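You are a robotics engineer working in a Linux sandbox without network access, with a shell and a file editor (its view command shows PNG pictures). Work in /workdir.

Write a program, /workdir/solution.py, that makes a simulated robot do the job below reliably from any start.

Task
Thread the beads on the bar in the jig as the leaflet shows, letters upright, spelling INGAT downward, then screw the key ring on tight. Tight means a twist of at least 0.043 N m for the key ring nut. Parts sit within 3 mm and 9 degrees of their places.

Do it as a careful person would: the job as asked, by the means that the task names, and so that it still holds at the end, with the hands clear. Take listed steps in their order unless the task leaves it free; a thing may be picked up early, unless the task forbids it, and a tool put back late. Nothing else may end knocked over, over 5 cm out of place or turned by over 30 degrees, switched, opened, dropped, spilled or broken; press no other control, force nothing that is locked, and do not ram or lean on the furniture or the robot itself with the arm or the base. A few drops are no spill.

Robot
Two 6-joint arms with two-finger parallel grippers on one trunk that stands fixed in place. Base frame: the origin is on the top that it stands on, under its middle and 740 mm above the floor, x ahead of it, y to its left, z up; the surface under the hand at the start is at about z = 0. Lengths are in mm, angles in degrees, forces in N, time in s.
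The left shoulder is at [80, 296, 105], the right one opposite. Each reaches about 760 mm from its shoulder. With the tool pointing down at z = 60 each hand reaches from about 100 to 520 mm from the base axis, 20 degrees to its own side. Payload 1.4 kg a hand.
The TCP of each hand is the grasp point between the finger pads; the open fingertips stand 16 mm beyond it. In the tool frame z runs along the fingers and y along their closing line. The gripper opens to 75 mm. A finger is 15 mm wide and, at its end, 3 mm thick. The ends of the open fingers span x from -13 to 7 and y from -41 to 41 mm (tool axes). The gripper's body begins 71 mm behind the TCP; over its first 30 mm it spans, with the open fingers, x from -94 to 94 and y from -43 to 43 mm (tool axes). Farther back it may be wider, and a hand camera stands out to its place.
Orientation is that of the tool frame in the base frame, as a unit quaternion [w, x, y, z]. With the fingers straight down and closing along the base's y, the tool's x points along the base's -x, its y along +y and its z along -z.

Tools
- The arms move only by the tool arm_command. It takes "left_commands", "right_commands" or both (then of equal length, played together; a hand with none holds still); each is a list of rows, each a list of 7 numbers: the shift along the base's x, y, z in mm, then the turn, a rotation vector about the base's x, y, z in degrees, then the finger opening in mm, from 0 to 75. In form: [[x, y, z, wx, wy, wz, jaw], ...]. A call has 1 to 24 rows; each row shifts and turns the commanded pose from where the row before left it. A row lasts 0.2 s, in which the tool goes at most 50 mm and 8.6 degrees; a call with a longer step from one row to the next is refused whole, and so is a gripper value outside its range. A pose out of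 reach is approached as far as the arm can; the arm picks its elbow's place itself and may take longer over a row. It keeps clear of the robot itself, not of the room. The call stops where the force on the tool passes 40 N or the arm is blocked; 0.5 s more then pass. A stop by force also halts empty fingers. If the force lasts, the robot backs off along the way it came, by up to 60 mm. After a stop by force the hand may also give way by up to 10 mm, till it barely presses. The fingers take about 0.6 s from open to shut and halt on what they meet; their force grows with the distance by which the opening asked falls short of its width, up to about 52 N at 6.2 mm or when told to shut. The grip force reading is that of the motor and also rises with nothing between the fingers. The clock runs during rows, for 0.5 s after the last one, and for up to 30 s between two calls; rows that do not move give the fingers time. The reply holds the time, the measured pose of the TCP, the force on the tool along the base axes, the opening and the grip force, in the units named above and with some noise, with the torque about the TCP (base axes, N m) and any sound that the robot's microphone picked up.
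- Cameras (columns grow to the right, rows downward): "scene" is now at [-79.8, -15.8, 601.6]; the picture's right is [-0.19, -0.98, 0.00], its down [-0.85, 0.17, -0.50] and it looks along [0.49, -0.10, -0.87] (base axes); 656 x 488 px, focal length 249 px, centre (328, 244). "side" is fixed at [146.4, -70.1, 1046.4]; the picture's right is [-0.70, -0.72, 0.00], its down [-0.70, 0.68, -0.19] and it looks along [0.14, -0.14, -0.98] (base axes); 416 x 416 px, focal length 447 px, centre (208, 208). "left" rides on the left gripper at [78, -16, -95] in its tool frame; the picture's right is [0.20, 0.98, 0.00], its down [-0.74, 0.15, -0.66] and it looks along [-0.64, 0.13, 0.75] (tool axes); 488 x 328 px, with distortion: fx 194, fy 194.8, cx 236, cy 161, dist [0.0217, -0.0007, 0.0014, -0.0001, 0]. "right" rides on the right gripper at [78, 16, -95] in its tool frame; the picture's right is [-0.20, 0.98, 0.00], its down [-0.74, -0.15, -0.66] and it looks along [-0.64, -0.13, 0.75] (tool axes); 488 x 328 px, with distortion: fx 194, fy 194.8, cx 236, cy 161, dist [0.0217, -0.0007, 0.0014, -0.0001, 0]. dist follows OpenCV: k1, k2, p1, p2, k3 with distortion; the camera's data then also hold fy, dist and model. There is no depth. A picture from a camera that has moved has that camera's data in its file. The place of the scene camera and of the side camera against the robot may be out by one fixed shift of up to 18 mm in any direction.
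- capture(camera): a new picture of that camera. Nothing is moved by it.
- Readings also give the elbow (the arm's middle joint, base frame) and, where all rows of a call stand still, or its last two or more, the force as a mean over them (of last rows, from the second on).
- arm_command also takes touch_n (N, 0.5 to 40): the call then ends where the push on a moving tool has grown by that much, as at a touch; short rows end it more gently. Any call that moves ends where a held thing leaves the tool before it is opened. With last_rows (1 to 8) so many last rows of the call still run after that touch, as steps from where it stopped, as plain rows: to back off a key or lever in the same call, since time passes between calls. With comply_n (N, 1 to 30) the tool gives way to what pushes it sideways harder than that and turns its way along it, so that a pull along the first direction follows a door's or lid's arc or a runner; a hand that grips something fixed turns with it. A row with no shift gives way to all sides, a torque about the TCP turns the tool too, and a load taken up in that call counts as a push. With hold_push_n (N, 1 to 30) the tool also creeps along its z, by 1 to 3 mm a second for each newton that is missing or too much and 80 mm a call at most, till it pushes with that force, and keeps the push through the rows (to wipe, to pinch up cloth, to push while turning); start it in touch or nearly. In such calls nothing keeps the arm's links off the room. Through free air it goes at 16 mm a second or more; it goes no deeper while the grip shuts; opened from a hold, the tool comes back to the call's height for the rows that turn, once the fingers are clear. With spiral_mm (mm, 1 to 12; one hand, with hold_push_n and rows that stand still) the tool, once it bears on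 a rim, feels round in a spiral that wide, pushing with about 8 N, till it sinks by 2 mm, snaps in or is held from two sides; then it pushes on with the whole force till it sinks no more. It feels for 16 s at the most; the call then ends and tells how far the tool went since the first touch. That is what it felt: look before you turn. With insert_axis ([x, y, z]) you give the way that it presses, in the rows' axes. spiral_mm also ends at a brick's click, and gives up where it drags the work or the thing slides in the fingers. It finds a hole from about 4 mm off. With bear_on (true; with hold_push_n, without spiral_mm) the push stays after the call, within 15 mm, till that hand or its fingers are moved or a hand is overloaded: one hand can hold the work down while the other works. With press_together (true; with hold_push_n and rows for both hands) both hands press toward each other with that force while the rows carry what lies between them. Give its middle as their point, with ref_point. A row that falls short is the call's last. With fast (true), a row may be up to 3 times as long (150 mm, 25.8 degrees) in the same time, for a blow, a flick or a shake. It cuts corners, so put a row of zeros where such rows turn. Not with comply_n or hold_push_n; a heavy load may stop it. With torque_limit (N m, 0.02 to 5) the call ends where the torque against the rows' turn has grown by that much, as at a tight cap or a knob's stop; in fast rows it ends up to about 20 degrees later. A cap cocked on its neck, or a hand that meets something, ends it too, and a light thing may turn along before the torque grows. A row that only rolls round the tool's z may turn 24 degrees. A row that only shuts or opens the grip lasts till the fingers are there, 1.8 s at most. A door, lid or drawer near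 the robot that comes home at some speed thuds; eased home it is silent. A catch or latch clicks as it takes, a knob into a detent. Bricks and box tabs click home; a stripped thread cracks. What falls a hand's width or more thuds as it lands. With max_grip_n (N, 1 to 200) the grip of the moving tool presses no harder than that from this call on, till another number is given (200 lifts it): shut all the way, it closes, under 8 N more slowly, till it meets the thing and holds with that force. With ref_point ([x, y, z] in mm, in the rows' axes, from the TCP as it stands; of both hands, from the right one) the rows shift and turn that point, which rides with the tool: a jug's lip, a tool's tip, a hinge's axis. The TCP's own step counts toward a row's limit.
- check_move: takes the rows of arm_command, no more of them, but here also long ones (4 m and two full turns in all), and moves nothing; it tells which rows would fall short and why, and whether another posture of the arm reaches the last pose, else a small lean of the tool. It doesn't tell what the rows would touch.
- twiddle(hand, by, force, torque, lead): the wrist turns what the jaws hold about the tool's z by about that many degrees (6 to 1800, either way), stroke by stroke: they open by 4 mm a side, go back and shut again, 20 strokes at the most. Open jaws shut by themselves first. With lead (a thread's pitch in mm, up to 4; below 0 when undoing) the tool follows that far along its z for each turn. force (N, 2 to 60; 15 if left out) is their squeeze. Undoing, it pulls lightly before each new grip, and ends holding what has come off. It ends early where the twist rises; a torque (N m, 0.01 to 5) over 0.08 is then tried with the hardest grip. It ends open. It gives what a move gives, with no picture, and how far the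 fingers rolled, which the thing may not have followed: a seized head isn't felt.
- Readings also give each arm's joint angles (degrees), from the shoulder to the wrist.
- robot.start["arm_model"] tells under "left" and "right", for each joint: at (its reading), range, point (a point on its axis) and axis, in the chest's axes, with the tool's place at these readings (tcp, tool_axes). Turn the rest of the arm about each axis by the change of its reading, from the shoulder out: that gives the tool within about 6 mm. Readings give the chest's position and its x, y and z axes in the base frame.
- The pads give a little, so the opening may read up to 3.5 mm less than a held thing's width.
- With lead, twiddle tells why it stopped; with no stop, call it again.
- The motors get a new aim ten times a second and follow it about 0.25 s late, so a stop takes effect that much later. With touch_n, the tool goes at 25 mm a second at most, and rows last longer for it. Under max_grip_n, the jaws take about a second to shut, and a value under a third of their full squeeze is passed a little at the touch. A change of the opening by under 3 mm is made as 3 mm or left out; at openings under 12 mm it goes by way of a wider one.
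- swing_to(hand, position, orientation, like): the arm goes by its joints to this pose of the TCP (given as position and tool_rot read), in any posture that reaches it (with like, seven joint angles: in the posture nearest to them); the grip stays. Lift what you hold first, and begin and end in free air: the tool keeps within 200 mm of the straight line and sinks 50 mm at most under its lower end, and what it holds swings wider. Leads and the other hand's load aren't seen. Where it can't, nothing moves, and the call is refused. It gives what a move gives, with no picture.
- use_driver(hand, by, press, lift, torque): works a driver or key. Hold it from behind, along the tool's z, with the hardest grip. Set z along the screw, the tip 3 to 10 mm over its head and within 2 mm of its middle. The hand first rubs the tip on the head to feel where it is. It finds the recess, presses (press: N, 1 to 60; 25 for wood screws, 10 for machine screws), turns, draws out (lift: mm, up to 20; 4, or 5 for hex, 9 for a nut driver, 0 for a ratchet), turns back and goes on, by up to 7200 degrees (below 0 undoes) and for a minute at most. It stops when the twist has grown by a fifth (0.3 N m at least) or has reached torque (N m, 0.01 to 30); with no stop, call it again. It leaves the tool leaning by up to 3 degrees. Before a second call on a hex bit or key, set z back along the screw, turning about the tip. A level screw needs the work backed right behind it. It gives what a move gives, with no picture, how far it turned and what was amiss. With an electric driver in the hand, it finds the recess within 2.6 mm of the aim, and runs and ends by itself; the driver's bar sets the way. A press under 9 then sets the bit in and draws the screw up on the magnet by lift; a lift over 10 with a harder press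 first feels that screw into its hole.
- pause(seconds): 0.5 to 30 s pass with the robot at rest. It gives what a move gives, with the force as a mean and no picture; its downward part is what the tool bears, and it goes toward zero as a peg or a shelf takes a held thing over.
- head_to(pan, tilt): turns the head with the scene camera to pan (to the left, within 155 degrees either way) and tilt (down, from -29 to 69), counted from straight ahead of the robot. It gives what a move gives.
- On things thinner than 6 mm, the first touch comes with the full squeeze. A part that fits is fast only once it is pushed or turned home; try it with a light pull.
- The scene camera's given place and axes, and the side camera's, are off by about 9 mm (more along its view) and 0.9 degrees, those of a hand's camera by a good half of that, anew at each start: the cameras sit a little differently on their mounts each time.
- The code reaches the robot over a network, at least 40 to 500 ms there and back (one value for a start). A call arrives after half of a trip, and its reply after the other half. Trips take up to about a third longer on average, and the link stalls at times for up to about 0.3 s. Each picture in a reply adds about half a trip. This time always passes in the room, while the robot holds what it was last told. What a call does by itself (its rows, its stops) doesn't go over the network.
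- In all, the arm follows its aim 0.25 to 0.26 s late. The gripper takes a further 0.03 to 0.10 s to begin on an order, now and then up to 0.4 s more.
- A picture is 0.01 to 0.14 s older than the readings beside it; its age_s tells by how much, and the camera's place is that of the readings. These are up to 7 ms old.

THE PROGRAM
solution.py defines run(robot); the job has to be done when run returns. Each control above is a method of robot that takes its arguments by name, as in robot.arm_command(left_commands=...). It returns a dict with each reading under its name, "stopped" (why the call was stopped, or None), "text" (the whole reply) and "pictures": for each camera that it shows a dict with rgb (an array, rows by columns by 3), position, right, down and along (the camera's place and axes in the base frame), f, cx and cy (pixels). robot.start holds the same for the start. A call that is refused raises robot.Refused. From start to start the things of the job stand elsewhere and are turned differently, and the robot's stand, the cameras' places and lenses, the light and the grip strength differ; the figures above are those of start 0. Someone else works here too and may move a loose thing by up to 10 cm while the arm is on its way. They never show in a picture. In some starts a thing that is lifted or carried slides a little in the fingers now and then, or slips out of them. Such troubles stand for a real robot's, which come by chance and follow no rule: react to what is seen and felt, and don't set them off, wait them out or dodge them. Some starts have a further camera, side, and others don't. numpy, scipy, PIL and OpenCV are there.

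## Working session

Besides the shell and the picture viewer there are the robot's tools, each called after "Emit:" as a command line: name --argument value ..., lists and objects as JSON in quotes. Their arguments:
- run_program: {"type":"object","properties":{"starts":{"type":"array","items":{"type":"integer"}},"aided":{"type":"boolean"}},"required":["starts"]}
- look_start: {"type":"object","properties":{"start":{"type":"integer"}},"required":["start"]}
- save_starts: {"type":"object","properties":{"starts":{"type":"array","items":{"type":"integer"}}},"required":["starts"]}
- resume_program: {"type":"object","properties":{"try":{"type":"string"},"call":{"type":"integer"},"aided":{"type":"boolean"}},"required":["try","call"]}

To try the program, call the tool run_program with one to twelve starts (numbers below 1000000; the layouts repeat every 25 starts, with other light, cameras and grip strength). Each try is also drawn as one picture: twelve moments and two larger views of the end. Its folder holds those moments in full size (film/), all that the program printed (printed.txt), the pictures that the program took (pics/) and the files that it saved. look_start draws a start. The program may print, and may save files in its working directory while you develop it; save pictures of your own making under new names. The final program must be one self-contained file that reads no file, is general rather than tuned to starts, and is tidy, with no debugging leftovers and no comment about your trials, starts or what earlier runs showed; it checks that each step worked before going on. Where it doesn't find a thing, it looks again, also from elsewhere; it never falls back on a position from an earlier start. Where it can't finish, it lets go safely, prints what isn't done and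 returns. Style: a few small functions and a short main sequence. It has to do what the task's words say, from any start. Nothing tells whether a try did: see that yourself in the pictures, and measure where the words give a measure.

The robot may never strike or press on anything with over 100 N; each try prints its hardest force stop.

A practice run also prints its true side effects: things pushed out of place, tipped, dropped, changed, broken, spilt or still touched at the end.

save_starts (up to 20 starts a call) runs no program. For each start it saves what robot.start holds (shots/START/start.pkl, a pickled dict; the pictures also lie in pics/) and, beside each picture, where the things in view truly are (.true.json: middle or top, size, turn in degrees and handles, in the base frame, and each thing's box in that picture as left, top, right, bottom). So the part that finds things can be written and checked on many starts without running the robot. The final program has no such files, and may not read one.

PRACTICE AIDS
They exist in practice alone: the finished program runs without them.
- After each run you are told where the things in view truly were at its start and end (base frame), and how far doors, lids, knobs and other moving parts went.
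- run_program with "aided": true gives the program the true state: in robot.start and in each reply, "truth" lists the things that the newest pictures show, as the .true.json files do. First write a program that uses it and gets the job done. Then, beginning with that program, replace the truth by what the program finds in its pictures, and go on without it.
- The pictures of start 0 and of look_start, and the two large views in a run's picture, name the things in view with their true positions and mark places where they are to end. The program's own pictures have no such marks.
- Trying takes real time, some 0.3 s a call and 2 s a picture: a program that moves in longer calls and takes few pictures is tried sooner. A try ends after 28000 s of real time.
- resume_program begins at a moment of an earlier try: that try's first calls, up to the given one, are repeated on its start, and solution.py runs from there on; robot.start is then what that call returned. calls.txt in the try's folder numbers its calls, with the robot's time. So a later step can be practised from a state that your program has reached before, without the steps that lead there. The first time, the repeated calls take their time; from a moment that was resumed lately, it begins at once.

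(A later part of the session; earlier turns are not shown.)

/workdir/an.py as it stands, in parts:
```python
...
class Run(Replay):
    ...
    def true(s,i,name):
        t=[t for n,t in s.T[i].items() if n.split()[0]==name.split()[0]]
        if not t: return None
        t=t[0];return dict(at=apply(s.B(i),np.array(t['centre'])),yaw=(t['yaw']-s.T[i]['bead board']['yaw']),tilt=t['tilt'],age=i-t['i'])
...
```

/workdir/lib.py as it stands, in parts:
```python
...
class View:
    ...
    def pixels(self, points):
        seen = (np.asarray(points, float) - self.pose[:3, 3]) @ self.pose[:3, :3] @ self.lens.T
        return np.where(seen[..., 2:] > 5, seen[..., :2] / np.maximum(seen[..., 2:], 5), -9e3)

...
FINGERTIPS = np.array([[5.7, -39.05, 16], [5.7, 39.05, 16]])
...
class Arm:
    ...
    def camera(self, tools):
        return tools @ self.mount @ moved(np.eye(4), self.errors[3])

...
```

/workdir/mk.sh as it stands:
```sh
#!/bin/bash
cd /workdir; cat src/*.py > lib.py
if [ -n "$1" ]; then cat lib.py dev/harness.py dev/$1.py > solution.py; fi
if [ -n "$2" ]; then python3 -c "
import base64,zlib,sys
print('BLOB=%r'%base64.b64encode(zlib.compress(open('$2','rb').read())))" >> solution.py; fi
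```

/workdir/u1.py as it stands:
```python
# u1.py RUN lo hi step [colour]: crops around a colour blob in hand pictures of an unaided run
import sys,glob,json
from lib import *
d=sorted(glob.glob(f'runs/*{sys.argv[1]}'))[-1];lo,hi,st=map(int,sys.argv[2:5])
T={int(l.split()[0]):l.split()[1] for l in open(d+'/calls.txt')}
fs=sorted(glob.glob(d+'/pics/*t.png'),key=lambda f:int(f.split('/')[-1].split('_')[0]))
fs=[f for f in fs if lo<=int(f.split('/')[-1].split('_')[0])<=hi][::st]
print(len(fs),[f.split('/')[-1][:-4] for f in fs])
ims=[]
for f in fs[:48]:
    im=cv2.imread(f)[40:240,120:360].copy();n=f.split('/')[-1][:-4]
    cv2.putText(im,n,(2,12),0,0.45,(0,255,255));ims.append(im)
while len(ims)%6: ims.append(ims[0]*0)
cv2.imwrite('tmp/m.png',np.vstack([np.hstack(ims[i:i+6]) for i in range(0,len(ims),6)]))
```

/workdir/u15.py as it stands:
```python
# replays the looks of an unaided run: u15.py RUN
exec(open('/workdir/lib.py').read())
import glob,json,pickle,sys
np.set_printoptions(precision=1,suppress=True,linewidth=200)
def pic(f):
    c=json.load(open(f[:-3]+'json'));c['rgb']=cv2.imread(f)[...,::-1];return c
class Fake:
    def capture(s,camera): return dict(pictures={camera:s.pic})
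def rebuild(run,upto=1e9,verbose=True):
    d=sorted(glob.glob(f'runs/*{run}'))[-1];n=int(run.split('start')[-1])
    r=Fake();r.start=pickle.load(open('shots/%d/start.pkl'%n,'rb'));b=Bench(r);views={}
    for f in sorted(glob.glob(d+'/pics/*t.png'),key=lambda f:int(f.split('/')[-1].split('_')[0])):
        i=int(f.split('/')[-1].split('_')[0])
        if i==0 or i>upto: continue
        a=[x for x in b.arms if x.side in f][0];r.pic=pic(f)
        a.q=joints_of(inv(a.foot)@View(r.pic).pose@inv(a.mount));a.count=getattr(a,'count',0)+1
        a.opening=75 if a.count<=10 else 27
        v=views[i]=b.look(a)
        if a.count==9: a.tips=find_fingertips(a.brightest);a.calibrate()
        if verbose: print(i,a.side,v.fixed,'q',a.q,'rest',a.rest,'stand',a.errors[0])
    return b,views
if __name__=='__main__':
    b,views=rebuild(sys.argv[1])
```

```bash
cd /workdir && export OMP_NUM_THREADS=1 && python3 an.py 056_start322 255 305 examine,best_plan,approach,take,set_down; cat > u20.py <<'E'
from an import *
R=Run(sys.argv[1]);lo,hi=map(int,sys.argv[2:4]);name=sys.argv[4]
for i in range(lo,hi+1):
    n,k,r=R.log[i];s='right' if 'right_commands' in k or k.get('camera')=='right' else 'left'
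    t=R.true(i,name)
    print(i,n,r.get(s+'_position'),r.get(s+'_ft_force'),r.get(s+'_opening'),np.array(r.get(s+'_joint angles',0)),t['at'],t['tilt'],t['age'],r.get('stopped') or '')
E
python3 u20.py 056_start322 264 283 key
```

```text
260-260F examine key ring 1.9912142485727728 [-49.3 -17.   14.8] e[-1.1  1.  -0.2] tilt 90/90 dyaw 1 
262-262F examine key ring 2.6144755146769194 [-49.1 -17.2  14.8] e[-0.6  0.8 -0.2] tilt 90/90 dyaw -0 
262-262F best_plan ease 8.0 threads False jaw 48.69550608307394 
265-265F examine key ring 2.63752143072235 [-49.1 -18.2  14.8] e[-0.4 -0.3 -0.2] tilt 90/90 dyaw -1 
267-267F examine key ring 1.626080085153455 [-49.  -18.7  14.8] e[-0.4 -0.7 -0.2] tilt 90/90 dyaw -0 
262-267F approach key ring True [-49.  -18.7  14.8] e[-0.4 -0.7 -0.2] tilt 90/90 dyaw -0 
267-279 take  Trouble('the fingers do not get around the key ring')
283-283F examine key ring 1.966397534634907 [-48.9 -17.5  14.8] e[-0.7  0.5 -0.2] tilt 90/90 dyaw 1 
286-286F examine key ring 2.651934711929105 [-49.1 -17.4  14.8] e[-0.9  0.5 -0.2] tilt 90/90 dyaw 1 
286-286F best_plan ease 7.0 threads False jaw 48.275413336562856 
288-288F examine key ring 2.834753914914444 [-49.  -17.8  14.8] e[-0.8  0.2 -0.2] tilt 90/90 dyaw 1 
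290-290F examine key ring 2.463579248409713 [-49.  -18.1  14.8] e[-0.6 -0.2 -0.2] tilt 90/90 dyaw 0 
286-290F approach key ring True [-49.  -18.1  14.8] e[-0.6 -0.2 -0.2] tilt 90/90 dyaw 0 
290-294 take None jaw 38.2 held [-0.6 12.6 15.9] e[-0.3 -0.5 -0.3] tilt 90/90 dyaw -1 true [-48.1  15.8  53. ] 
294-303 set_down  
305-305F examine key ring 3.968525798691978 [-185.1   27.7   14.8] e[ 0.  -0.2 -0.2] tilt 90/90 dyaw -0 
264 arm_command [288.5, -124.6, 64.5] [-0.1, 1.1, 0.5] 48.2 [ 45.    9.5   0.  108.   69.6 117.2  99.2] [-48.1  -5.7  15. ] 90 0 
265 capture None None None 0 [-48.1  -5.7  15. ] 90 0 
266 arm_command [287.6, -125.3, 33.3] [0.3, 1.1, 1.1] 48.2 [ 45.   11.1   0.  113.6  62.3 117.2  99.9] [-48.1  -5.7  15. ] 90 0 
267 capture None None None 0 [-48.1  -5.7  15. ] 90 0 
268 arm_command [288.0, -126.0, 29.4] [-0.4, 0.0, 2.5] 48.2 [ 45.1  12.    0.  113.6  62.2 117.6 100.1] [-48.1  -5.7  15. ] 90 0 
269 arm_command [290.9, -125.4, 28.7] [0.3, 2.0, 2.7] 48.2 [ 45.1  12.    0.  113.7  61.3 118.2 100. ] [-48.1  -5.7  15. ] 90 0 
270 arm_command [289.8, -126.6, 28.6] [0.2, -1.0, 3.2] 48.2 [ 45.1  12.    0.  113.7  61.6 118.2  99.3] [-48.1  -5.7  15. ] 90 0 
271 arm_command [288.9, -127.0, 28.8] [-0.6, -0.1, 3.3] 48.2 [ 45.2  12.2   0.  113.6  62.1 118.3 100.3] [-48.1  -5.7  15. ] 90 0 
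272 arm_command [290.3, -126.7, 28.3] [-0.5, 0.3, 3.6] 48.2 [ 45.1  12.    0.  113.9  61.4 118.4 100.1] [-48.1  -5.7  15. ] 90 0 
273 arm_command [289.7, -128.6, 28.3] [-0.3, 0.4, 3.1] 48.2 [ 45.   12.1   0.  113.9  61.9 118.5 100.5] [-48.1  -5.7  15. ] 90 0 
274 arm_command [290.5, -128.3, 28.2] [-0.3, 0.8, 3.5] 48.2 [ 44.9  12.1   0.  113.9  61.6 118.5  99.8] [-48.1  -5.7  15. ] 90 0 
275 arm_command [290.7, -128.1, 28.1] [-1.1, 1.1, 3.9] 48.2 [ 44.9  12.1   0.  113.8  61.6 118.5  99.8] [-48.1  -5.7  15. ] 90 0 
276 arm_command [290.0, -128.6, 27.9] [-0.1, -0.3, 3.8] 48.2 [ 45.   12.2   0.  113.8  62.  118.5 100.6] [-48.1  -5.7  15. ] 90 0 
277 arm_command [290.8, -128.8, 28.0] [-0.7, 1.6, 3.6] 48.2 [ 44.9  12.2   0.  113.8  61.8 118.6  99.9] [-48.1  -5.7  15. ] 90 0 
278 arm_command [291.5, -127.8, 27.7] [-1.6, 0.5, 4.8] 48.2 [ 44.9  12.2   0.  113.8  61.5 118.6  99.9] [-48.1  -5.7  15. ] 90 0 
279 arm_command [290.9, -128.6, 27.8] [-0.7, -0.1, 4.1] 48.2 [ 44.9  12.3   0.  113.7  61.7 118.6  99.9] [-48.1  -5.7  15. ] 90 0 
280 arm_command [291.1, -128.6, 28.0] [-1.4, -0.3, 3.2] 48.2 [ 44.9  12.3   0.  113.7  61.8 118.6  99.9] [-48.1  -5.7  15. ] 90 0 
281 arm_command [292.4, -128.4, 52.5] [-0.1, 0.1, 0.2] 48.2 [ 44.8  10.4   0.  110.   67.  118.8  99.8] [-48.1  -5.7  15. ] 90 0 
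282 arm_command [265.4, -125.4, 75.0] [-0.4, -0.2, -0.2] 48.2 [ 46.7   3.1   0.  112.4  62.7 113.2  61.5] [-48.1  -5.7  15. ] 90 0 
283 capture None None None 0 [-48.1  -5.7  15. ] 90 0 
```

```bash
cd /workdir && ./mk.sh && cp lib.py solution.py && python3 lint.py && md5sum solution.py && cp -r src src_old14
```

```text
once: []
attrs never read set()
undefined {'trouble'}
1662 lines; >120: [] >110: 20
blank runs []
288b838e534ff9c6eff6296f4dcee19a  solution.py
```

Emit:
run_program --starts '[400,401,402,403,404,405]'

```text
start 400: the program ran to its end; ended at 1165 s after 493 calls; force stops 0; side effects: none; picture: runs/057_start400/film.png
truly, at the start (base frame, mm): red flower bead middle [401.0, -309.0, 15.0], turned -172.0 degrees; purple letter bead middle [253.0, -38.0, 15.0], turned 131.0 degrees; blue letter bead middle [463.0, -197.0, 15.0], turned 58.0 degrees; green letter bead middle [202.0, -274.0, 7.0], turned 47.0 degrees; yellow letter bead middle [513.0, -246.0, 15.0], turned 58.0 degrees; pink letter bead middle [358.0, -171.0, 15.0], turned 133.0 degrees; white round bead middle [72.0, -70.0, 8.0], turned -133.0 degrees; key ring nut middle [459.0, -478.0, 15.0], turned 126.0 degrees; charm bar middle [318.0, -240.0, 76.0], turned -45.0 degrees; teal letter bead middle [477.0, -308.0, 15.0], turned -55.0 degrees; bead board middle [332.0, -226.0, 15.0], turned -45.0 degrees; orange letter bead middle [301.0, -124.0, 15.0], turned -48.0 degrees; bead charm leaflet middle [556.0, -69.0, 133.0], turned -42.0 degrees
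truly, at the end (base frame, mm): red flower bead middle [318.0, -241.0, 42.0], turned -161.0 degrees; purple letter bead middle [318.0, -240.0, 56.0], turned 46.0 degrees; blue letter bead middle [318.0, -241.0, 70.0], turned 46.0 degrees; green letter bead middle [318.0, -241.0, 84.0], turned 46.0 degrees; yellow letter bead middle [318.0, -240.0, 98.0], turned 46.0 degrees; pink letter bead middle [318.0, -240.0, 112.0], turned 136.0 degrees; white round bead middle [318.0, -240.0, 126.0], turned -64.0 degrees; key ring nut middle [318.0, -240.0, 154.0], turned -168.0 degrees; bead board middle [332.0, -226.0, 15.0], turned -45.0 degrees; orange letter bead middle [301.0, -124.0, 15.0], turned -48.0 degrees; teal letter bead middle [477.0, -308.0, 15.0], turned -55.0 degrees
Trying again: the right arm was stopped: stopped in row 18 (right hand): the held thing left the tool; the commanded pose is now the measured one.
The beads are on the bar and the key ring is tight.

start 401: the program ran to its end; ended at 1081 s after 451 calls; force stops 0; side effects: none; picture: runs/057_start401/film.png
truly, at the start (base frame, mm): red flower bead middle [195.0, 40.0, 15.0], turned 168.0 degrees; purple letter bead middle [359.0, 19.0, 15.0], turned 51.0 degrees; blue letter bead middle [108.0, -47.0, 15.0], turned 106.0 degrees; green letter bead middle [336.0, 88.0, 15.0], turned 99.0 degrees; yellow letter bead middle [367.0, 152.0, 15.0], turned -144.0 degrees; pink letter bead middle [547.0, 149.0, 15.0], turned -63.0 degrees; white round bead middle [227.0, 163.0, 8.0], turned 75.0 degrees; key ring nut middle [306.0, 200.0, 15.0], turned -169.0 degrees; orange letter bead middle [407.0, 88.0, 15.0], turned -138.0 degrees; teal letter bead middle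 [223.0, -88.0, 15.0], turned -145.0 degrees; charm bar middle [290.0, 71.0, 76.0], turned -135.0 degrees; bead board middle [304.0, 57.0, 15.0], turned -135.0 degrees; bead charm leaflet middle [552.0, -88.0, 133.0], turned -131.0 degrees
truly, at the end (base frame, mm): red flower bead middle [289.0, 71.0, 42.0], turned 166.0 degrees; purple letter bead middle [290.0, 71.0, 56.0], turned 136.0 degrees; blue letter bead middle [289.0, 71.0, 70.0], turned 135.0 degrees; green letter bead middle [290.0, 71.0, 84.0], turned 136.0 degrees; yellow letter bead middle [290.0, 71.0, 98.0], turned -136.0 degrees; pink letter bead middle [290.0, 71.0, 112.0], turned -46.0 degrees; white round bead middle [290.0, 70.0, 126.0], turned -98.0 degrees; key ring nut middle [290.0, 71.0, 154.0], turned -45.0 degrees; teal letter bead middle [223.0, -88.0, 15.0], turned -145.0 degrees; charm bar middle [290.0, 71.0, 76.0], turned -137.0 degrees; bead board middle [304.0, 57.0, 15.0], turned -135.0 degrees; orange letter bead middle [407.0, 88.0, 15.0], turned -138.0 degrees
The beads are on the bar and the key ring is tight.

start 402: the program ran to its end; ended at 1297 s after 555 calls; force stops 0; side effects: none; picture: runs/057_start402/film.png
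truly, at the start (base frame, mm): red flower bead middle [518.0, -192.0, 15.0], turned 28.0 degrees; purple letter bead middle [147.0, 10.0, 7.0], turned 127.0 degrees; blue letter bead middle [507.0, -466.0, 7.0], turned -138.0 degrees; green letter bead middle [420.0, -161.0, 15.0], turned 30.0 degrees; yellow letter bead middle [182.0, -49.0, 15.0], turned -58.0 degrees; pink letter bead middle [256.0, -181.0, 15.0], turned 137.0 degrees; white round bead middle [427.0, -385.0, 15.0], turned 114.0 degrees; key ring nut middle [392.0, -292.0, 15.0], turned 166.0 degrees; charm bar middle [354.0, -205.0, 76.0], turned -45.0 degrees; teal letter bead middle [513.0, -272.0, 15.0], turned -55.0 degrees; bead board middle [368.0, -191.0, 15.0], turned -45.0 degrees; orange letter bead middle [336.0, -88.0, 15.0], turned -48.0 degrees; bead charm leaflet middle [565.0, -32.0, 133.0], turned -45.0 degrees
truly, at the end (base frame, mm): red flower bead middle [353.0, -206.0, 42.0], turned 13.0 degrees; purple letter bead middle [354.0, -205.0, 56.0], turned -47.0 degrees; blue letter bead middle [354.0, -205.0, 70.0], turned -47.0 degrees; green letter bead middle [354.0, -206.0, 84.0], turned 133.0 degrees; yellow letter bead middle [354.0, -206.0, 98.0], turned -47.0 degrees; pink letter bead middle [353.0, -206.0, 112.0], turned 132.0 degrees; white round bead middle [353.0, -206.0, 126.0], turned 159.0 degrees; key ring nut middle [354.0, -205.0, 154.0], turned 15.0 degrees; charm bar middle [354.0, -205.0, 76.0], turned -48.0 degrees; bead board middle [368.0, -191.0, 15.0], turned -45.0 degrees; teal letter bead middle [513.0, -272.0, 15.0], turned -55.0 degrees; orange letter bead middle [336.0, -88.0, 15.0], turned -48.0 degrees
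Trying again: the fingers do not close well on the white bead.
The beads are on the bar and the key ring is tight.

start 403: the program ran to its end; ended at 1439 s after 525 calls; force stops 0; side effects: none; picture: runs/057_start403/film.png
truly, at the start (base frame, mm): red flower bead middle [331.0, -55.0, 15.0], turned 2.0 degrees; purple letter bead middle [209.0, 90.0, 15.0], turned -29.0 degrees; blue letter bead middle [375.0, 43.0, 15.0], turned -55.0 degrees; green letter bead middle [353.0, 227.0, 15.0], turned -124.0 degrees; yellow letter bead middle [182.0, -181.0, 15.0], turned 32.0 degrees; pink letter bead middle [491.0, 196.0, 15.0], turned -150.0 degrees; white round bead middle [409.0, 312.0, 15.0], turned 97.0 degrees; key ring nut middle [68.0, -73.0, 15.0], turned -148.0 degrees; orange letter bead middle [407.0, 88.0, 15.0], turned -138.0 degrees; charm bar middle [290.0, 71.0, 76.0], turned -135.0 degrees; teal letter bead middle [223.0, -88.0, 15.0], turned -145.0 degrees; bead board middle [304.0, 57.0, 15.0], turned -135.0 degrees; bead charm leaflet middle [516.0, -124.0, 133.0], turned -131.0 degrees
truly, at the end (base frame, mm): red flower bead middle [290.0, 70.0, 42.0], turned -20.0 degrees; purple letter bead middle [290.0, 71.0, 56.0], turned 46.0 degrees; blue letter bead middle [289.0, 71.0, 70.0], turned -45.0 degrees; green letter bead middle [289.0, 71.0, 84.0], turned -135.0 degrees; yellow letter bead middle [289.0, 71.0, 98.0], turned 133.0 degrees; pink letter bead middle [289.0, 71.0, 112.0], turned 135.0 degrees; white round bead middle [289.0, 71.0, 126.0], turned 148.0 degrees; key ring nut middle [290.0, 71.0, 154.0], turned -36.0 degrees; teal letter bead middle [223.0, -88.0, 15.0], turned -145.0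 degrees; charm bar middle [290.0, 71.0, 76.0], turned -138.0 degrees; bead board middle [304.0, 57.0, 15.0], turned -135.0 degrees; orange letter bead middle [407.0, 88.0, 15.0], turned -138.0 degrees
Trying again: the left arm was stopped: stopped in row 10 (left hand): the held thing left the tool; the commanded pose is now the measured one.
Trying again: the pink bead did not come up.
Trying again: the fingers do not close well on the white bead.
Trying again: the fingers do not close well on the key ring.
The beads are on the bar and the key ring is tight.

start 404: the program ran to its end; ended at 1075 s after 452 calls; force stops 0; side effects: none; picture: runs/057_start404/film.png
truly, at the start (base frame, mm): red flower bead middle [267.0, 20.0, 15.0], turned 36.0 degrees; purple letter bead middle [430.0, 30.0, 15.0], turned 105.0 degrees; blue letter bead middle [100.0, 34.0, 7.0], turned 178.0 degrees; green letter bead middle [274.0, 188.0, 15.0], turned -100.0 degrees; yellow letter bead middle [206.0, 30.0, 15.0], turned 56.0 degrees; pink letter bead middle [491.0, 161.0, 15.0], turned -3.0 degrees; white round bead middle [307.0, -10.0, 15.0], turned 114.0 degrees; key ring nut middle [215.0, 125.0, 15.0], turned 164.0 degrees; orange letter bead middle [407.0, 88.0, 15.0], turned -138.0 degrees; charm bar middle [290.0, 71.0, 76.0], turned -135.0 degrees; bead board middle [304.0, 57.0, 15.0], turned -135.0 degrees; teal letter bead middle [223.0, -88.0, 15.0], turned -145.0 degrees; bead charm leaflet middle [538.0, -94.0, 133.0], turned -140.0 degrees
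truly, at the end (base frame, mm): red flower bead middle [289.0, 71.0, 42.0], turned -74.0 degrees; purple letter bead middle [290.0, 71.0, 56.0], turned 137.0 degrees; blue letter bead middle [290.0, 71.0, 70.0], turned -133.0 degrees; green letter bead middle [290.0, 71.0, 84.0], turned -139.0 degrees; yellow letter bead middle [290.0, 70.0, 98.0], turned 46.0 degrees; pink letter bead middle [290.0, 70.0, 112.0], turned -45.0 degrees; white round bead middle [290.0, 71.0, 126.0], turned 124.0 degrees; key ring nut middle [290.0, 71.0, 154.0], turned 138.0 degrees; charm bar middle [290.0, 71.0, 76.0], turned -138.0 degrees; teal letter bead middle [223.0, -88.0, 15.0], turned -145.0 degrees; bead board middle [304.0, 57.0, 15.0], turned -135.0 degrees; orange letter bead middle [407.0, 88.0, 15.0], turned -138.0 degrees
The beads are on the bar and the key ring is tight.

start 405: the program ran to its end; ended at 1142 s after 480 calls; force stops 0; side effects: none; picture: runs/057_start405/film.png
truly, at the start (base frame, mm): red flower bead middle [491.0, -293.0, 15.0], turned 129.0 degrees; purple letter bead middle [474.0, -112.0, 15.0], turned -35.0 degrees; blue letter bead middle [690.0, -291.0, 9.0], turned -135.0 degrees; green letter bead middle [408.0, -101.0, 15.0], turned 29.0 degrees; yellow letter bead middle [337.0, -10.0, 15.0], turned 98.0 degrees; pink letter bead middle [194.0, -93.0, 15.0], turned -166.0 degrees; white round bead middle [220.0, -21.0, 15.0], turned 141.0 degrees; key ring nut middle [397.0, -278.0, 15.0], turned -170.0 degrees; charm bar middle [389.0, -170.0, 76.0], turned -45.0 degrees; bead board middle [403.0, -156.0, 15.0], turned -45.0 degrees; teal letter bead middle [548.0, -237.0, 15.0], turned -55.0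 degrees; orange letter bead middle [371.0, -53.0, 15.0], turned -48.0 degrees; bead charm leaflet middle [605.0, 1.0, 133.0], turned -51.0 degrees
truly, at the end (base frame, mm): red flower bead middle [390.0, -170.0, 42.0], turned 133.0 degrees; purple letter bead middle [389.0, -170.0, 56.0], turned 45.0 degrees; blue letter bead middle [389.0, -170.0, 70.0], turned 136.0 degrees; green letter bead middle [389.0, -170.0, 84.0], turned 46.0 degrees; yellow letter bead middle [389.0, -170.0, 98.0], turned 137.0 degrees; pink letter bead middle [389.0, -170.0, 112.0], turned -133.0 degrees; white round bead middle [389.0, -170.0, 126.0], turned 138.0 degrees; key ring nut middle [389.0, -170.0, 154.0], turned 15.0 degrees; charm bar middle [389.0, -170.0, 76.0], turned -48.0 degrees; bead board middle [403.0, -156.0, 15.0], turned -45.0 degrees
The beads are on the bar and the key ring is tight.
```

```bash
cd /workdir && export OMP_NUM_THREADS=1 && python3 stack.py 057_start400:332,-226,-45 057_start401:304,57,-135 057_start402:368,-191,-45 057_start403:304,57,-135 057_start404:304,57,-135 057_start405:403,-156,-45 053_start313:368,-191,-45 053_start314:332,-156,-45 053_start316:304,57,-135 053_start317:297,-191,-45 053_start319:368,-120,-45
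```

```text
(no output)
```

View /workdir/tmp/m.png

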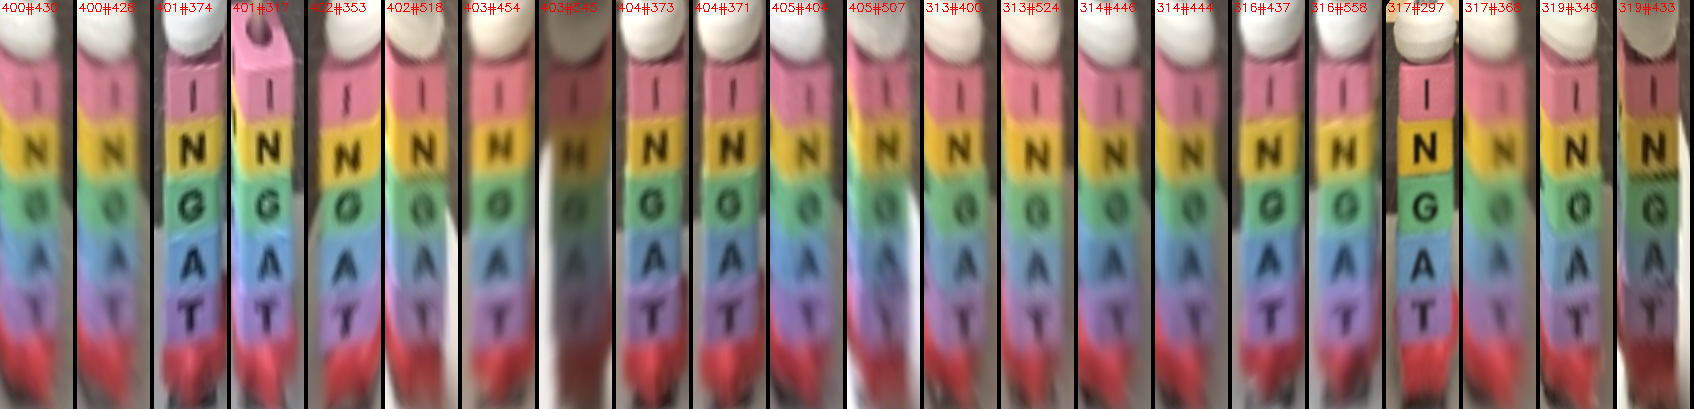

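Emit:
run_program --starts '[406,407,408,409,410,415]'

```text
start 406: the program ran to its end; ended at 1451 s after 569 calls; force stops 0; side effects: none; picture: runs/058_start406/film.png
truly, at the start (base frame, mm): red flower bead middle [518.0, -394.0, 15.0], turned -44.0 degrees; purple letter bead middle [182.0, 33.0, 7.0], turned 173.0 degrees; blue letter bead middle [536.0, -351.0, 15.0], turned -101.0 degrees; green letter bead middle [336.0, -56.0, 11.0], turned -87.0 degrees; yellow letter bead middle [247.0, -20.0, 15.0], turned 106.0 degrees; pink letter bead middle [177.0, -252.0, 7.0], turned -118.0 degrees; white round bead middle [349.0, -355.0, 15.0], turned 132.0 degrees; key ring nut middle [222.0, -227.0, 15.0], turned 1.0 degrees; charm bar middle [318.0, -240.0, 76.0], turned -45.0 degrees; teal letter bead middle [477.0, -308.0, 15.0], turned -55.0 degrees; bead board middle [332.0, -226.0, 15.0], turned -45.0 degrees; orange letter bead middle [301.0, -124.0, 15.0], turned -48.0 degrees; bead charm leaflet middle [480.0, 3.0, 133.0], turned -46.0 degrees
truly, at the end (base frame, mm): red flower bead middle [318.0, -241.0, 42.0], turned -45.0 degrees; purple letter bead middle [319.0, -241.0, 56.0], turned -136.0 degrees; blue letter bead middle [318.0, -241.0, 70.0], turned -47.0 degrees; green letter bead middle [318.0, -241.0, 84.0], turned 134.0 degrees; yellow letter bead middle [318.0, -240.0, 98.0], turned 131.0 degrees; pink letter bead middle [318.0, -241.0, 112.0], turned 135.0 degrees; white round bead middle [318.0, -240.0, 126.0], turned 124.0 degrees; key ring nut middle [318.0, -241.0, 154.0], turned -172.0 degrees; charm bar middle [318.0, -241.0, 76.0], turned -47.0 degrees; bead board middle [332.0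, -226.0, 15.0], turned -45.0 degrees; orange letter bead middle [301.0, -124.0, 15.0], turned -48.0 degrees; teal letter bead middle [477.0, -308.0, 15.0], turned -55.0 degrees; bead charm leaflet middle [480.0, 3.0, 133.0], turned -46.0 degrees
Trying again: the green bead does not lie still.
The beads are on the bar and the key ring is tight.

start 407: the program ran to its end; ended at 1144 s after 462 calls; force stops 0; side effects: none; picture: runs/058_start407/film.png
truly, at the start (base frame, mm): red flower bead middle [582.0, -252.0, 15.0], turned -18.0 degrees; purple letter bead middle [482.0, -233.0, 15.0], turned -116.0 degrees; blue letter bead middle [442.0, -421.0, 15.0], turned 74.0 degrees; green letter bead middle [215.0, 34.0, 15.0], turned 130.0 degrees; yellow letter bead middle [546.0, -226.0, 15.0], turned 53.0 degrees; pink letter bead middle [358.0, -117.0, 15.0], turned 123.0 degrees; white round bead middle [297.0, -112.0, 15.0], turned 173.0 degrees; key ring nut middle [586.0, -347.0, 15.0], turned -85.0 degrees; charm bar middle [354.0, -205.0, 76.0], turned -45.0 degrees; bead board middle [368.0, -191.0, 15.0], turned -45.0 degrees; teal letter bead middle [513.0, -272.0, 15.0], turned -55.0 degrees; orange letter bead middle [336.0, -88.0, 15.0], turned -48.0 degrees; bead charm leaflet middle [545.0, 19.0, 133.0], turned -45.0 degrees
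truly, at the end (base frame, mm): red flower bead middle [353.0, -206.0, 42.0], turned -45.0 degrees; purple letter bead middle [354.0, -206.0, 56.0], turned -135.0 degrees; blue letter bead middle [354.0, -206.0, 70.0], turned 47.0 degrees; green letter bead middle [354.0, -206.0, 84.0], turned 134.0 degrees; yellow letter bead middle [354.0, -206.0, 98.0], turned 43.0 degrees; pink letter bead middle [354.0, -206.0, 112.0], turned -135.0 degrees; white round bead middle [354.0, -206.0, 126.0], turned -157.0 degrees; key ring nut middle [354.0, -205.0, 154.0], turned 16.0 degrees; charm bar middle [354.0, -205.0, 76.0], turned -48.0 degrees; bead board middle [368.0, -191.0, 15.0], turned -45.0 degrees; teal letter bead middle [513.0, -272.0, 15.0], turned -55.0 degrees; orange letter bead middle [336.0, -88.0, 15.0], turned -48.0 degrees; bead charm leaflet middle [545.0, 19.0, 133.0], turned -45.0 degrees
Trying again: the fingers do not close well on the white bead.
The beads are on the bar and the key ring is tight.

start 408: the program ran to its end; ended at 1090 s after 434 calls; force stops 0; side effects: none; picture: runs/058_start408/film.png
truly, at the start (base frame, mm): red flower bead middle [289.0, -175.0, 15.0], turned 107.0 degrees; purple letter bead middle [397.0, -76.0, 15.0], turned -136.0 degrees; blue letter bead middle [459.0, -482.0, 7.0], turned -149.0 degrees; green letter bead middle [134.0, -36.0, 15.0], turned -87.0 degrees; yellow letter bead middle [255.0, -154.0, 15.0], turned 28.0 degrees; pink letter bead middle [229.0, -81.0, 15.0], turned 174.0 degrees; white round bead middle [389.0, -13.0, 7.0], turned 68.0 degrees; key ring nut middle [507.0, -419.0, 15.0], turned -98.0 degrees; charm bar middle [354.0, -205.0, 76.0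], turned -45.0 degrees; teal letter bead middle [513.0, -272.0, 15.0], turned -55.0 degrees; bead board middle [368.0, -191.0, 15.0], turned -45.0 degrees; orange letter bead middle [336.0, -88.0, 15.0], turned -48.0 degrees; bead charm leaflet middle [523.0, 13.0, 133.0], turned -41.0 degrees
truly, at the end (base frame, mm): red flower bead middle [353.0, -205.0, 42.0], turned 18.0 degrees; purple letter bead middle [354.0, -206.0, 56.0], turned -133.0 degrees; blue letter bead middle [354.0, -206.0, 70.0], turned -44.0 degrees; green letter bead middle [353.0, -205.0, 84.0], turned -136.0 degrees; yellow letter bead middle [353.0, -205.0, 98.0], turned 46.0 degrees; pink letter bead middle [353.0, -206.0, 112.0], turned 136.0 degrees; white round bead middle [354.0, -205.0, 126.0], turned 78.0 degrees; key ring nut middle [354.0, -205.0, 154.0], turned 14.0 degrees; bead board middle [368.0, -191.0, 15.0], turned -45.0 degrees; orange letter bead middle [336.0, -88.0, 15.0], turned -48.0 degrees; teal letter bead middle [513.0, -272.0, 15.0], turned -55.0 degrees; bead charm leaflet middle [523.0, 13.0, 133.0], turned -41.0 degrees
The beads are on the bar and the key ring is tight.

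start 409: the program ran to its end; ended at 1770 s after 728 calls; force stops 0; side effects: none; picture: runs/058_start409/film.png
truly, at the start (base frame, mm): red flower bead middle [418.0, -329.0, 15.0], turned -136.0 degrees; purple letter bead middle [259.0, -88.0, 15.0], turned -99.0 degrees; blue letter bead middle [383.0, -397.0, 7.0], turned -149.0 degrees; green letter bead middle [447.0, -109.0, 15.0], turned 63.0 degrees; yellow letter bead middle [215.0, -62.0, 15.0], turned -151.0 degrees; pink letter bead middle [338.0, -153.0, 15.0], turned 118.0 degrees; white round bead middle [232.0, -191.0, 15.0], turned -103.0 degrees; key ring nut middle [504.0, -457.0, 9.0], turned -110.0 degrees; charm bar middle [354.0, -205.0, 76.0], turned -45.0 degrees; teal letter bead middle [513.0, -272.0, 15.0], turned -55.0 degrees; bead board middle [368.0, -191.0, 15.0], turned -45.0 degrees; orange letter bead middle [336.0, -88.0, 15.0], turned -48.0 degrees; bead charm leaflet middle [591.0, -29.0, 133.0], turned -43.0 degrees
truly, at the end (base frame, mm): red flower bead middle [354.0, -205.0, 42.0], turned -161.0 degrees; purple letter bead middle [353.0, -205.0, 56.0], turned -132.0 degrees; blue letter bead middle [353.0, -205.0, 70.0], turned -40.0 degrees; green letter bead middle [354.0, -206.0, 84.0], turned 138.0 degrees; yellow letter bead middle [353.0, -205.0, 98.0], turned -132.0 degrees; pink letter bead middle [354.0, -205.0, 112.0], turned -132.0 degrees; white round bead middle [353.0, -206.0, 126.0], turned -104.0 degrees; key ring nut middle [439.0, -265.0, 15.0], turned 178.0 degrees; charm bar middle [353.0, -205.0, 76.0], turned -45.0 degrees; bead board middle [368.0, -191.0, 15.0], turned -45.0 degrees; orange letter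 bead middle [336.0, -88.0, 15.0], turned -48.0 degrees; teal letter bead middle [513.0, -272.0, 15.0], turned -55.0 degrees
Trying again: the blue bead did not come up.
Trying again: the right arm was stopped: stopped in row 15 (right hand): the held thing left the tool; the commanded pose is now the measured one.
Trying again: the fingers do not get around the key ring.
Trying again: the fingers do not get around the key ring.
Trying again: the fingers do not get around the key ring.
Trying again: the fingers do not get around the key ring.
Trying again: the fingers do not get around the key ring.
Trying again: the fingers do not get around the key ring.
Trying again: the fingers do not get around the key ring.
Trying again: the fingers do not get around the key ring.
Trying again: the fingers do not get around the key ring.
Trying again: the fingers do not get around the key ring.
Trying again: the fingers do not get around the key ring.
Trying again: the fingers do not get around the key ring.
Trying again: the fingers do not get around the key ring.
Trying again: the fingers do not get around the key ring.
Not done (the key ring does not get to the bar). Still to be put on: key ring.

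start 410: the program ran to its end; ended at 977 s after 409 calls; force stops 0; side effects: none; picture: runs/058_start410/film.png
truly, at the start (base frame, mm): red flower bead middle [378.0, -112.0, 15.0], turned 99.0 degrees; purple letter bead middle [210.0, -18.0, 15.0], turned 92.0 degrees; blue letter bead middle [380.0, -320.0, 15.0], turned 122.0 degrees; green letter bead middle [341.0, -45.0, 15.0], turned -169.0 degrees; yellow letter bead middle [337.0, -103.0, 15.0], turned -157.0 degrees; pink letter bead middle [101.0, -12.0, 15.0], turned -141.0 degrees; white round bead middle [206.0, -124.0, 15.0], turned -169.0 degrees; key ring nut middle [314.0, -264.0, 15.0], turned -64.0 degrees; teal letter bead middle [477.0, -237.0, 15.0], turned -55.0 degrees; charm bar middle [318.0, -170.0, 76.0], turned -45.0 degrees; bead board middle [332.0, -156.0, 15.0], turned -45.0 degrees; orange letter bead middle [301.0, -53.0, 15.0], turned -48.0 degrees; bead charm leaflet middle [543.0, -21.0, 133.0], turned -47.0 degrees
truly, at the end (base frame, mm): red flower bead middle [318.0, -170.0, 42.0], turned 75.0 degrees; purple letter bead middle [318.0, -170.0, 56.0], turned 136.0 degrees; blue letter bead middle [318.0, -170.0, 70.0], turned 137.0 degrees; green letter bead middle [318.0, -171.0, 84.0], turned -133.0 degrees; yellow letter bead middle [318.0, -170.0, 98.0], turned 137.0 degrees; pink letter bead middle [318.0, -170.0, 112.0], turned -134.0 degrees; white round bead middle [318.0, -170.0, 126.0], turned -172.0 degrees; key ring nut middle [318.0, -170.0, 154.0], turned -166.0 degrees; charm bar middle [318.0, -170.0, 76.0], turned -48.0 degrees; bead board middle [332.0, -156.0, 15.0], turned -45.0 degrees; orange letter bead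 middle [301.0, -53.0, 15.0], turned -48.0 degrees; teal letter bead middle [477.0, -237.0, 15.0], turned -55.0 degrees
The beads are on the bar and the key ring is tight.

start 415: the program ran to its end; ended at 1065 s after 426 calls; force stops 0; side effects: none; picture: runs/058_start415/film.png
truly, at the start (base frame, mm): red flower bead middle [428.0, -334.0, 15.0], turned -104.0 degrees; purple letter bead middle [342.0, -62.0, 15.0], turned -162.0 degrees; blue letter bead middle [528.0, -247.0, 15.0], turned -127.0 degrees; green letter bead middle [138.0, 21.0, 15.0], turned 44.0 degrees; yellow letter bead middle [339.0, -257.0, 15.0], turned -157.0 degrees; pink letter bead middle [383.0, -106.0, 15.0], turned 160.0 degrees; white round bead middle [254.0, 40.0, 15.0], turned 26.0 degrees; key ring nut middle [585.0, -310.0, 7.0], turned 138.0 degrees; teal letter bead middle [477.0, -237.0, 15.0], turned -55.0 degrees; charm bar middle [318.0, -170.0, 76.0], turned -45.0 degrees; bead board middle [332.0, -156.0, 15.0], turned -45.0 degrees; orange letter bead middle [301.0, -53.0, 15.0], turned -48.0 degrees; bead charm leaflet middle [542.0, -23.0, 133.0], turned -46.0 degrees
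truly, at the end (base frame, mm): red flower bead middle [318.0, -170.0, 42.0], turned -109.0 degrees; purple letter bead middle [318.0, -170.0, 56.0], turned -139.0 degrees; blue letter bead middle [318.0, -170.0, 70.0], turned -139.0 degrees; green letter bead middle [318.0, -170.0, 84.0], turned -49.0 degrees; yellow letter bead middle [318.0, -170.0, 98.0], turned -138.0 degrees; pink letter bead middle [318.0, -170.0, 112.0], turned -138.0 degrees; white round bead middle [318.0, -170.0, 126.0], turned 23.0 degrees; key ring nut middle [318.0, -170.0, 154.0], turned -163.0 degrees; charm bar middle [318.0, -170.0, 76.0], turned -48.0 degrees; bead board middle [332.0, -156.0, 15.0], turned -45.0 degrees; orange letter bead middle [301.0, -53.0, 15.0], turned -48.0 degrees; teal letter bead middle [477.0, -237.0, 15.0], turned -55.0 degrees
The beads are on the bar and the key ring is tight.
```

```bash
cd /workdir && export OMP_NUM_THREADS=1 && ls runs/058_start409/pics | grep png | sort -n | tail -85 | sed 's/_right.png//;s/_left.png/L/' | tr '\n' ' '; python3 u1.py 058_start409 395 560 1
```

```text
324 327 330 332 336 340 342 350 353 357 360 363 365 368 373 375 393 395 397 399 402 405 423 426 429 431 446 450 452 460 464 466 469 471 489 491 494 496 514 516 518 520 538 541 544 546 563 566 569 571 588 590 592 594 612 614 617 619 637 640 642 644 662 664 666 668 684 687 690 692 708 710 713 716 733 736 738 740 758 761 763 765 779 782 784 29 ['395_right', '397_right', '399_right', '402_right', '405_right', '423_right', '426_right', '429_right', '431_right', '446_right', '450_right', '452_right', '460_right', '464_right', '466_right', '469_right', '471_right', '489_right', '491_right', '494_right', '496_right', '514_right', '516_right', '518_right', '520_right', '538_right',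 '541_right', '544_right', '546_right']
```

View /workdir/tmp/m.png

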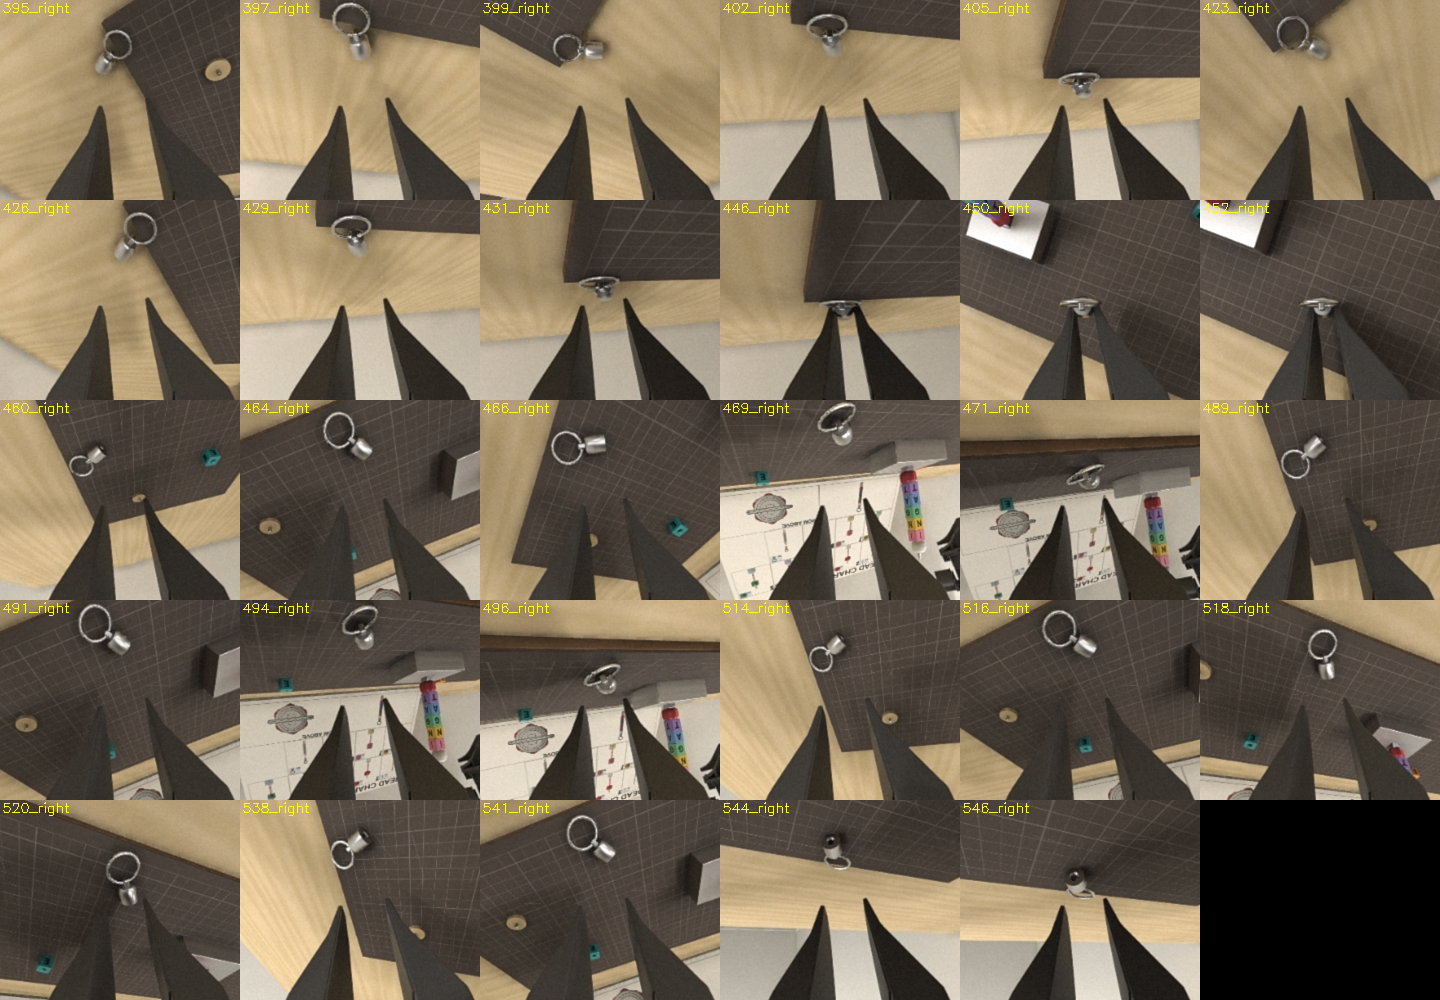

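Emit:
save_starts --starts '[409,406]'

```text
shots/409: start.pkl, pics/000_scene.true.json, pics/000_right.true.json, pics/000_left.true.json, pics/000_side.true.json
shots/406: start.pkl, pics/000_scene.true.json, pics/000_right.true.json, pics/000_left.true.json, pics/000_side.true.json
```

```bash
cd /workdir && export OMP_NUM_THREADS=1 && cat > u21.py <<'E'
from u15 import *
b,views=rebuild(sys.argv[1],int(sys.argv[2]),False)
for r in b.arms[:1]:
    print(r.side,r.errors,r.tips,r.rest);r.eye.pose=r.camera(np.eye(4));print(r.eye.pixels(FINGERTIPS))
cv2.imwrite('tmp/m.png',cv2.resize(np.uint8(np.clip(np.exp(r.brightest)-8,0,255))[100:220,150:330],None,fx=5,fy=5,interpolation=cv2.INTER_CUBIC))
E
python3 u21.py 058_start409 600; cat dev/mid.py | head -30; ./mk.sh full
```

```text
right [[17.3 20.2 -7.5  0.5 -0.5 -0. ]
 [-0.  -0.1  0.   5.4  0.4  2. ]
 [-0.   0.7 -0.1  1.1 -0.5 -0. ]
 [-5.4 -4.1 -4.1 -0.2 -0.   0.4]] [[189.9 151.9]
 [300.4 133.2]] [-1.5  1.6  0.3 -0.  -0.1  0.2]
[[190.2 151.4]
 [300.3 132.1]]

import functools
EV=[]
def plain(x):
    if isinstance(x,Part): return dict(name=x.name,pose=x.pose)
    if isinstance(x,Arm): return dict(side=x.side,tool=x.tool(),held=x.held,q=x.q,opening=x.opening,load=x.load and x.load.name)
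    if isinstance(x,Plan): return tuple(x)
    if isinstance(x,(np.ndarray,float,int,bool,str,np.floating,np.bool_)): return x
    if isinstance(x,tuple): return tuple(map(plain,x))
def traced(name):
    f=globals()[name]
    @functools.wraps(f)
    def g(*a,**k):
        R=ROBOT[0];i=len(R.log)-1;before=[plain(x) for x in a];t=time.process_time()
        try:
            r=f(*a,**k);R.note('call',name,i,before,[plain(x) for x in a],plain(r),None,time.process_time()-t);return r
        except Exception as e:
            R.note('call',name,i,before,[plain(x) for x in a],None,repr(e),time.process_time()-t);raise
    globals()[name]=g
for n in 'get_ready locate examine recognise inspect find approach take carry set_down slip_over_tip thread seat match_on_bar square_up plan_squaring free_hand best_plan mount regrip turn_hand screw_on'.split(): traced(n)
ROBOT=[None]
def main(robot):
    ROBOT[0]=robot;job(robot)
    print('calls',len(robot.log),'cpu',round(time.process_time()),'MB',__import__('resource').getrusage(0).ru_maxrss//1024)
def main(robot):
    ROBOT[0]=robot
    r=robot.arm_command(left_commands=[[0,0,30,0,0,0,75]]*2);pics={}
    for c in('scene','left','right'): pics.update(robot.capture(camera=c)['pictures'])
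    robot.start=dict(r,pictures=pics)
    b=Bench(robot);b.threaded=3;get_ready(b,b.arms[0])
```

Emit:
run_program --starts '[409,406]' --aided true

```text
start 409: the program ran to its end; ended at 914 s after 399 calls; force stops 0; side effects: none; picture: runs/060_start409/film.png
truly, at the start (base frame, mm): red flower bead middle [418.0, -329.0, 15.0], turned -136.0 degrees; purple letter bead middle [259.0, -88.0, 15.0], turned -99.0 degrees; blue letter bead middle [383.0, -397.0, 7.0], turned -149.0 degrees; green letter bead middle [447.0, -109.0, 15.0], turned 63.0 degrees; yellow letter bead middle [215.0, -62.0, 15.0], turned -151.0 degrees; pink letter bead middle [338.0, -153.0, 15.0], turned 118.0 degrees; white round bead middle [232.0, -191.0, 15.0], turned -103.0 degrees; key ring nut middle [504.0, -457.0, 9.0], turned -110.0 degrees; charm bar middle [354.0, -205.0, 76.0], turned -45.0 degrees; teal letter bead middle [513.0, -272.0, 15.0], turned -55.0 degrees; bead board middle [368.0, -191.0, 15.0], turned -45.0 degrees; orange letter bead middle [336.0, -88.0, 15.0], turned -48.0 degrees; bead charm leaflet middle [591.0, -29.0, 133.0], turned -43.0 degrees
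truly, at the end (base frame, mm): red flower bead middle [354.0, -205.0, 42.0], turned -166.0 degrees; purple letter bead middle [353.0, -205.0, 56.0], turned -135.0 degrees; blue letter bead middle [353.0, -205.0, 70.0], turned -132.0 degrees; green letter bead middle [353.0, -205.0, 84.0], turned 138.0 degrees; yellow letter bead middle [353.0, -205.0, 98.0], turned -132.0 degrees; pink letter bead middle [353.0, -205.0, 112.0], turned 138.0 degrees; white round bead middle [353.0, -205.0, 126.0], turned -99.0 degrees; key ring nut middle [354.0, -205.0, 154.0], turned 1.0 degrees; charm bar middle [354.0, -205.0, 76.0], turned -48.0 degrees; bead board middle [368.0, -191.0, 15.0], turned -45.0 degrees; orange letter bead middle [336.0, -88.0, 15.0], turned -48.0 degrees; teal letter bead middle [513.0, -272.0, 15.0], turned -55.0 degrees
The beads are on the bar and the key ring is tight.
calls 400 cpu 78 MB 275

start 406: the program ran to its end; ended at 1370 s after 546 calls; force stops 0; side effects: none; picture: runs/060_start406/film.png
truly, at the start (base frame, mm): red flower bead middle [518.0, -394.0, 15.0], turned -44.0 degrees; purple letter bead middle [182.0, 33.0, 7.0], turned 173.0 degrees; blue letter bead middle [536.0, -351.0, 15.0], turned -101.0 degrees; green letter bead middle [336.0, -56.0, 11.0], turned -87.0 degrees; yellow letter bead middle [247.0, -20.0, 15.0], turned 106.0 degrees; pink letter bead middle [177.0, -252.0, 7.0], turned -118.0 degrees; white round bead middle [349.0, -355.0, 15.0], turned 132.0 degrees; key ring nut middle [222.0, -227.0, 15.0], turned 1.0 degrees; charm bar middle [318.0, -240.0, 76.0], turned -45.0 degrees; teal letter bead middle [477.0, -308.0, 15.0], turned -55.0 degrees; bead board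 middle [332.0, -226.0, 15.0], turned -45.0 degrees; orange letter bead middle [301.0, -124.0, 15.0], turned -48.0 degrees; bead charm leaflet middle [480.0, 3.0, 133.0], turned -46.0 degrees
truly, at the end (base frame, mm): red flower bead middle [319.0, -241.0, 42.0], turned -40.0 degrees; purple letter bead middle [318.0, -241.0, 56.0], turned -45.0 degrees; blue letter bead middle [318.0, -241.0, 70.0], turned -45.0 degrees; green letter bead middle [318.0, -240.0, 84.0], turned 135.0 degrees; yellow letter bead middle [318.0, -241.0, 98.0], turned 134.0 degrees; pink letter bead middle [318.0, -241.0, 112.0], turned -45.0 degrees; white round bead middle [318.0, -241.0, 126.0], turned 126.0 degrees; key ring nut middle [318.0, -241.0, 154.0], turned -163.0 degrees; charm bar middle [318.0, -241.0, 76.0], turned -48.0 degrees; bead board middle [332.0, -226.0, 15.0], turned -45.0 degrees; orange letter bead middle [301.0, -124.0, 15.0], turned -48.0 degrees; bead charm leaflet middle [480.0, 3.0, 133.0], turned -46.0 degrees; teal letter bead middle [477.0, -308.0, 15.0], turned -55.0 degrees
Trying again: the green bead does not lie still.
The beads are on the bar and the key ring is tight.
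calls 547 cpu 118 MB 283
```

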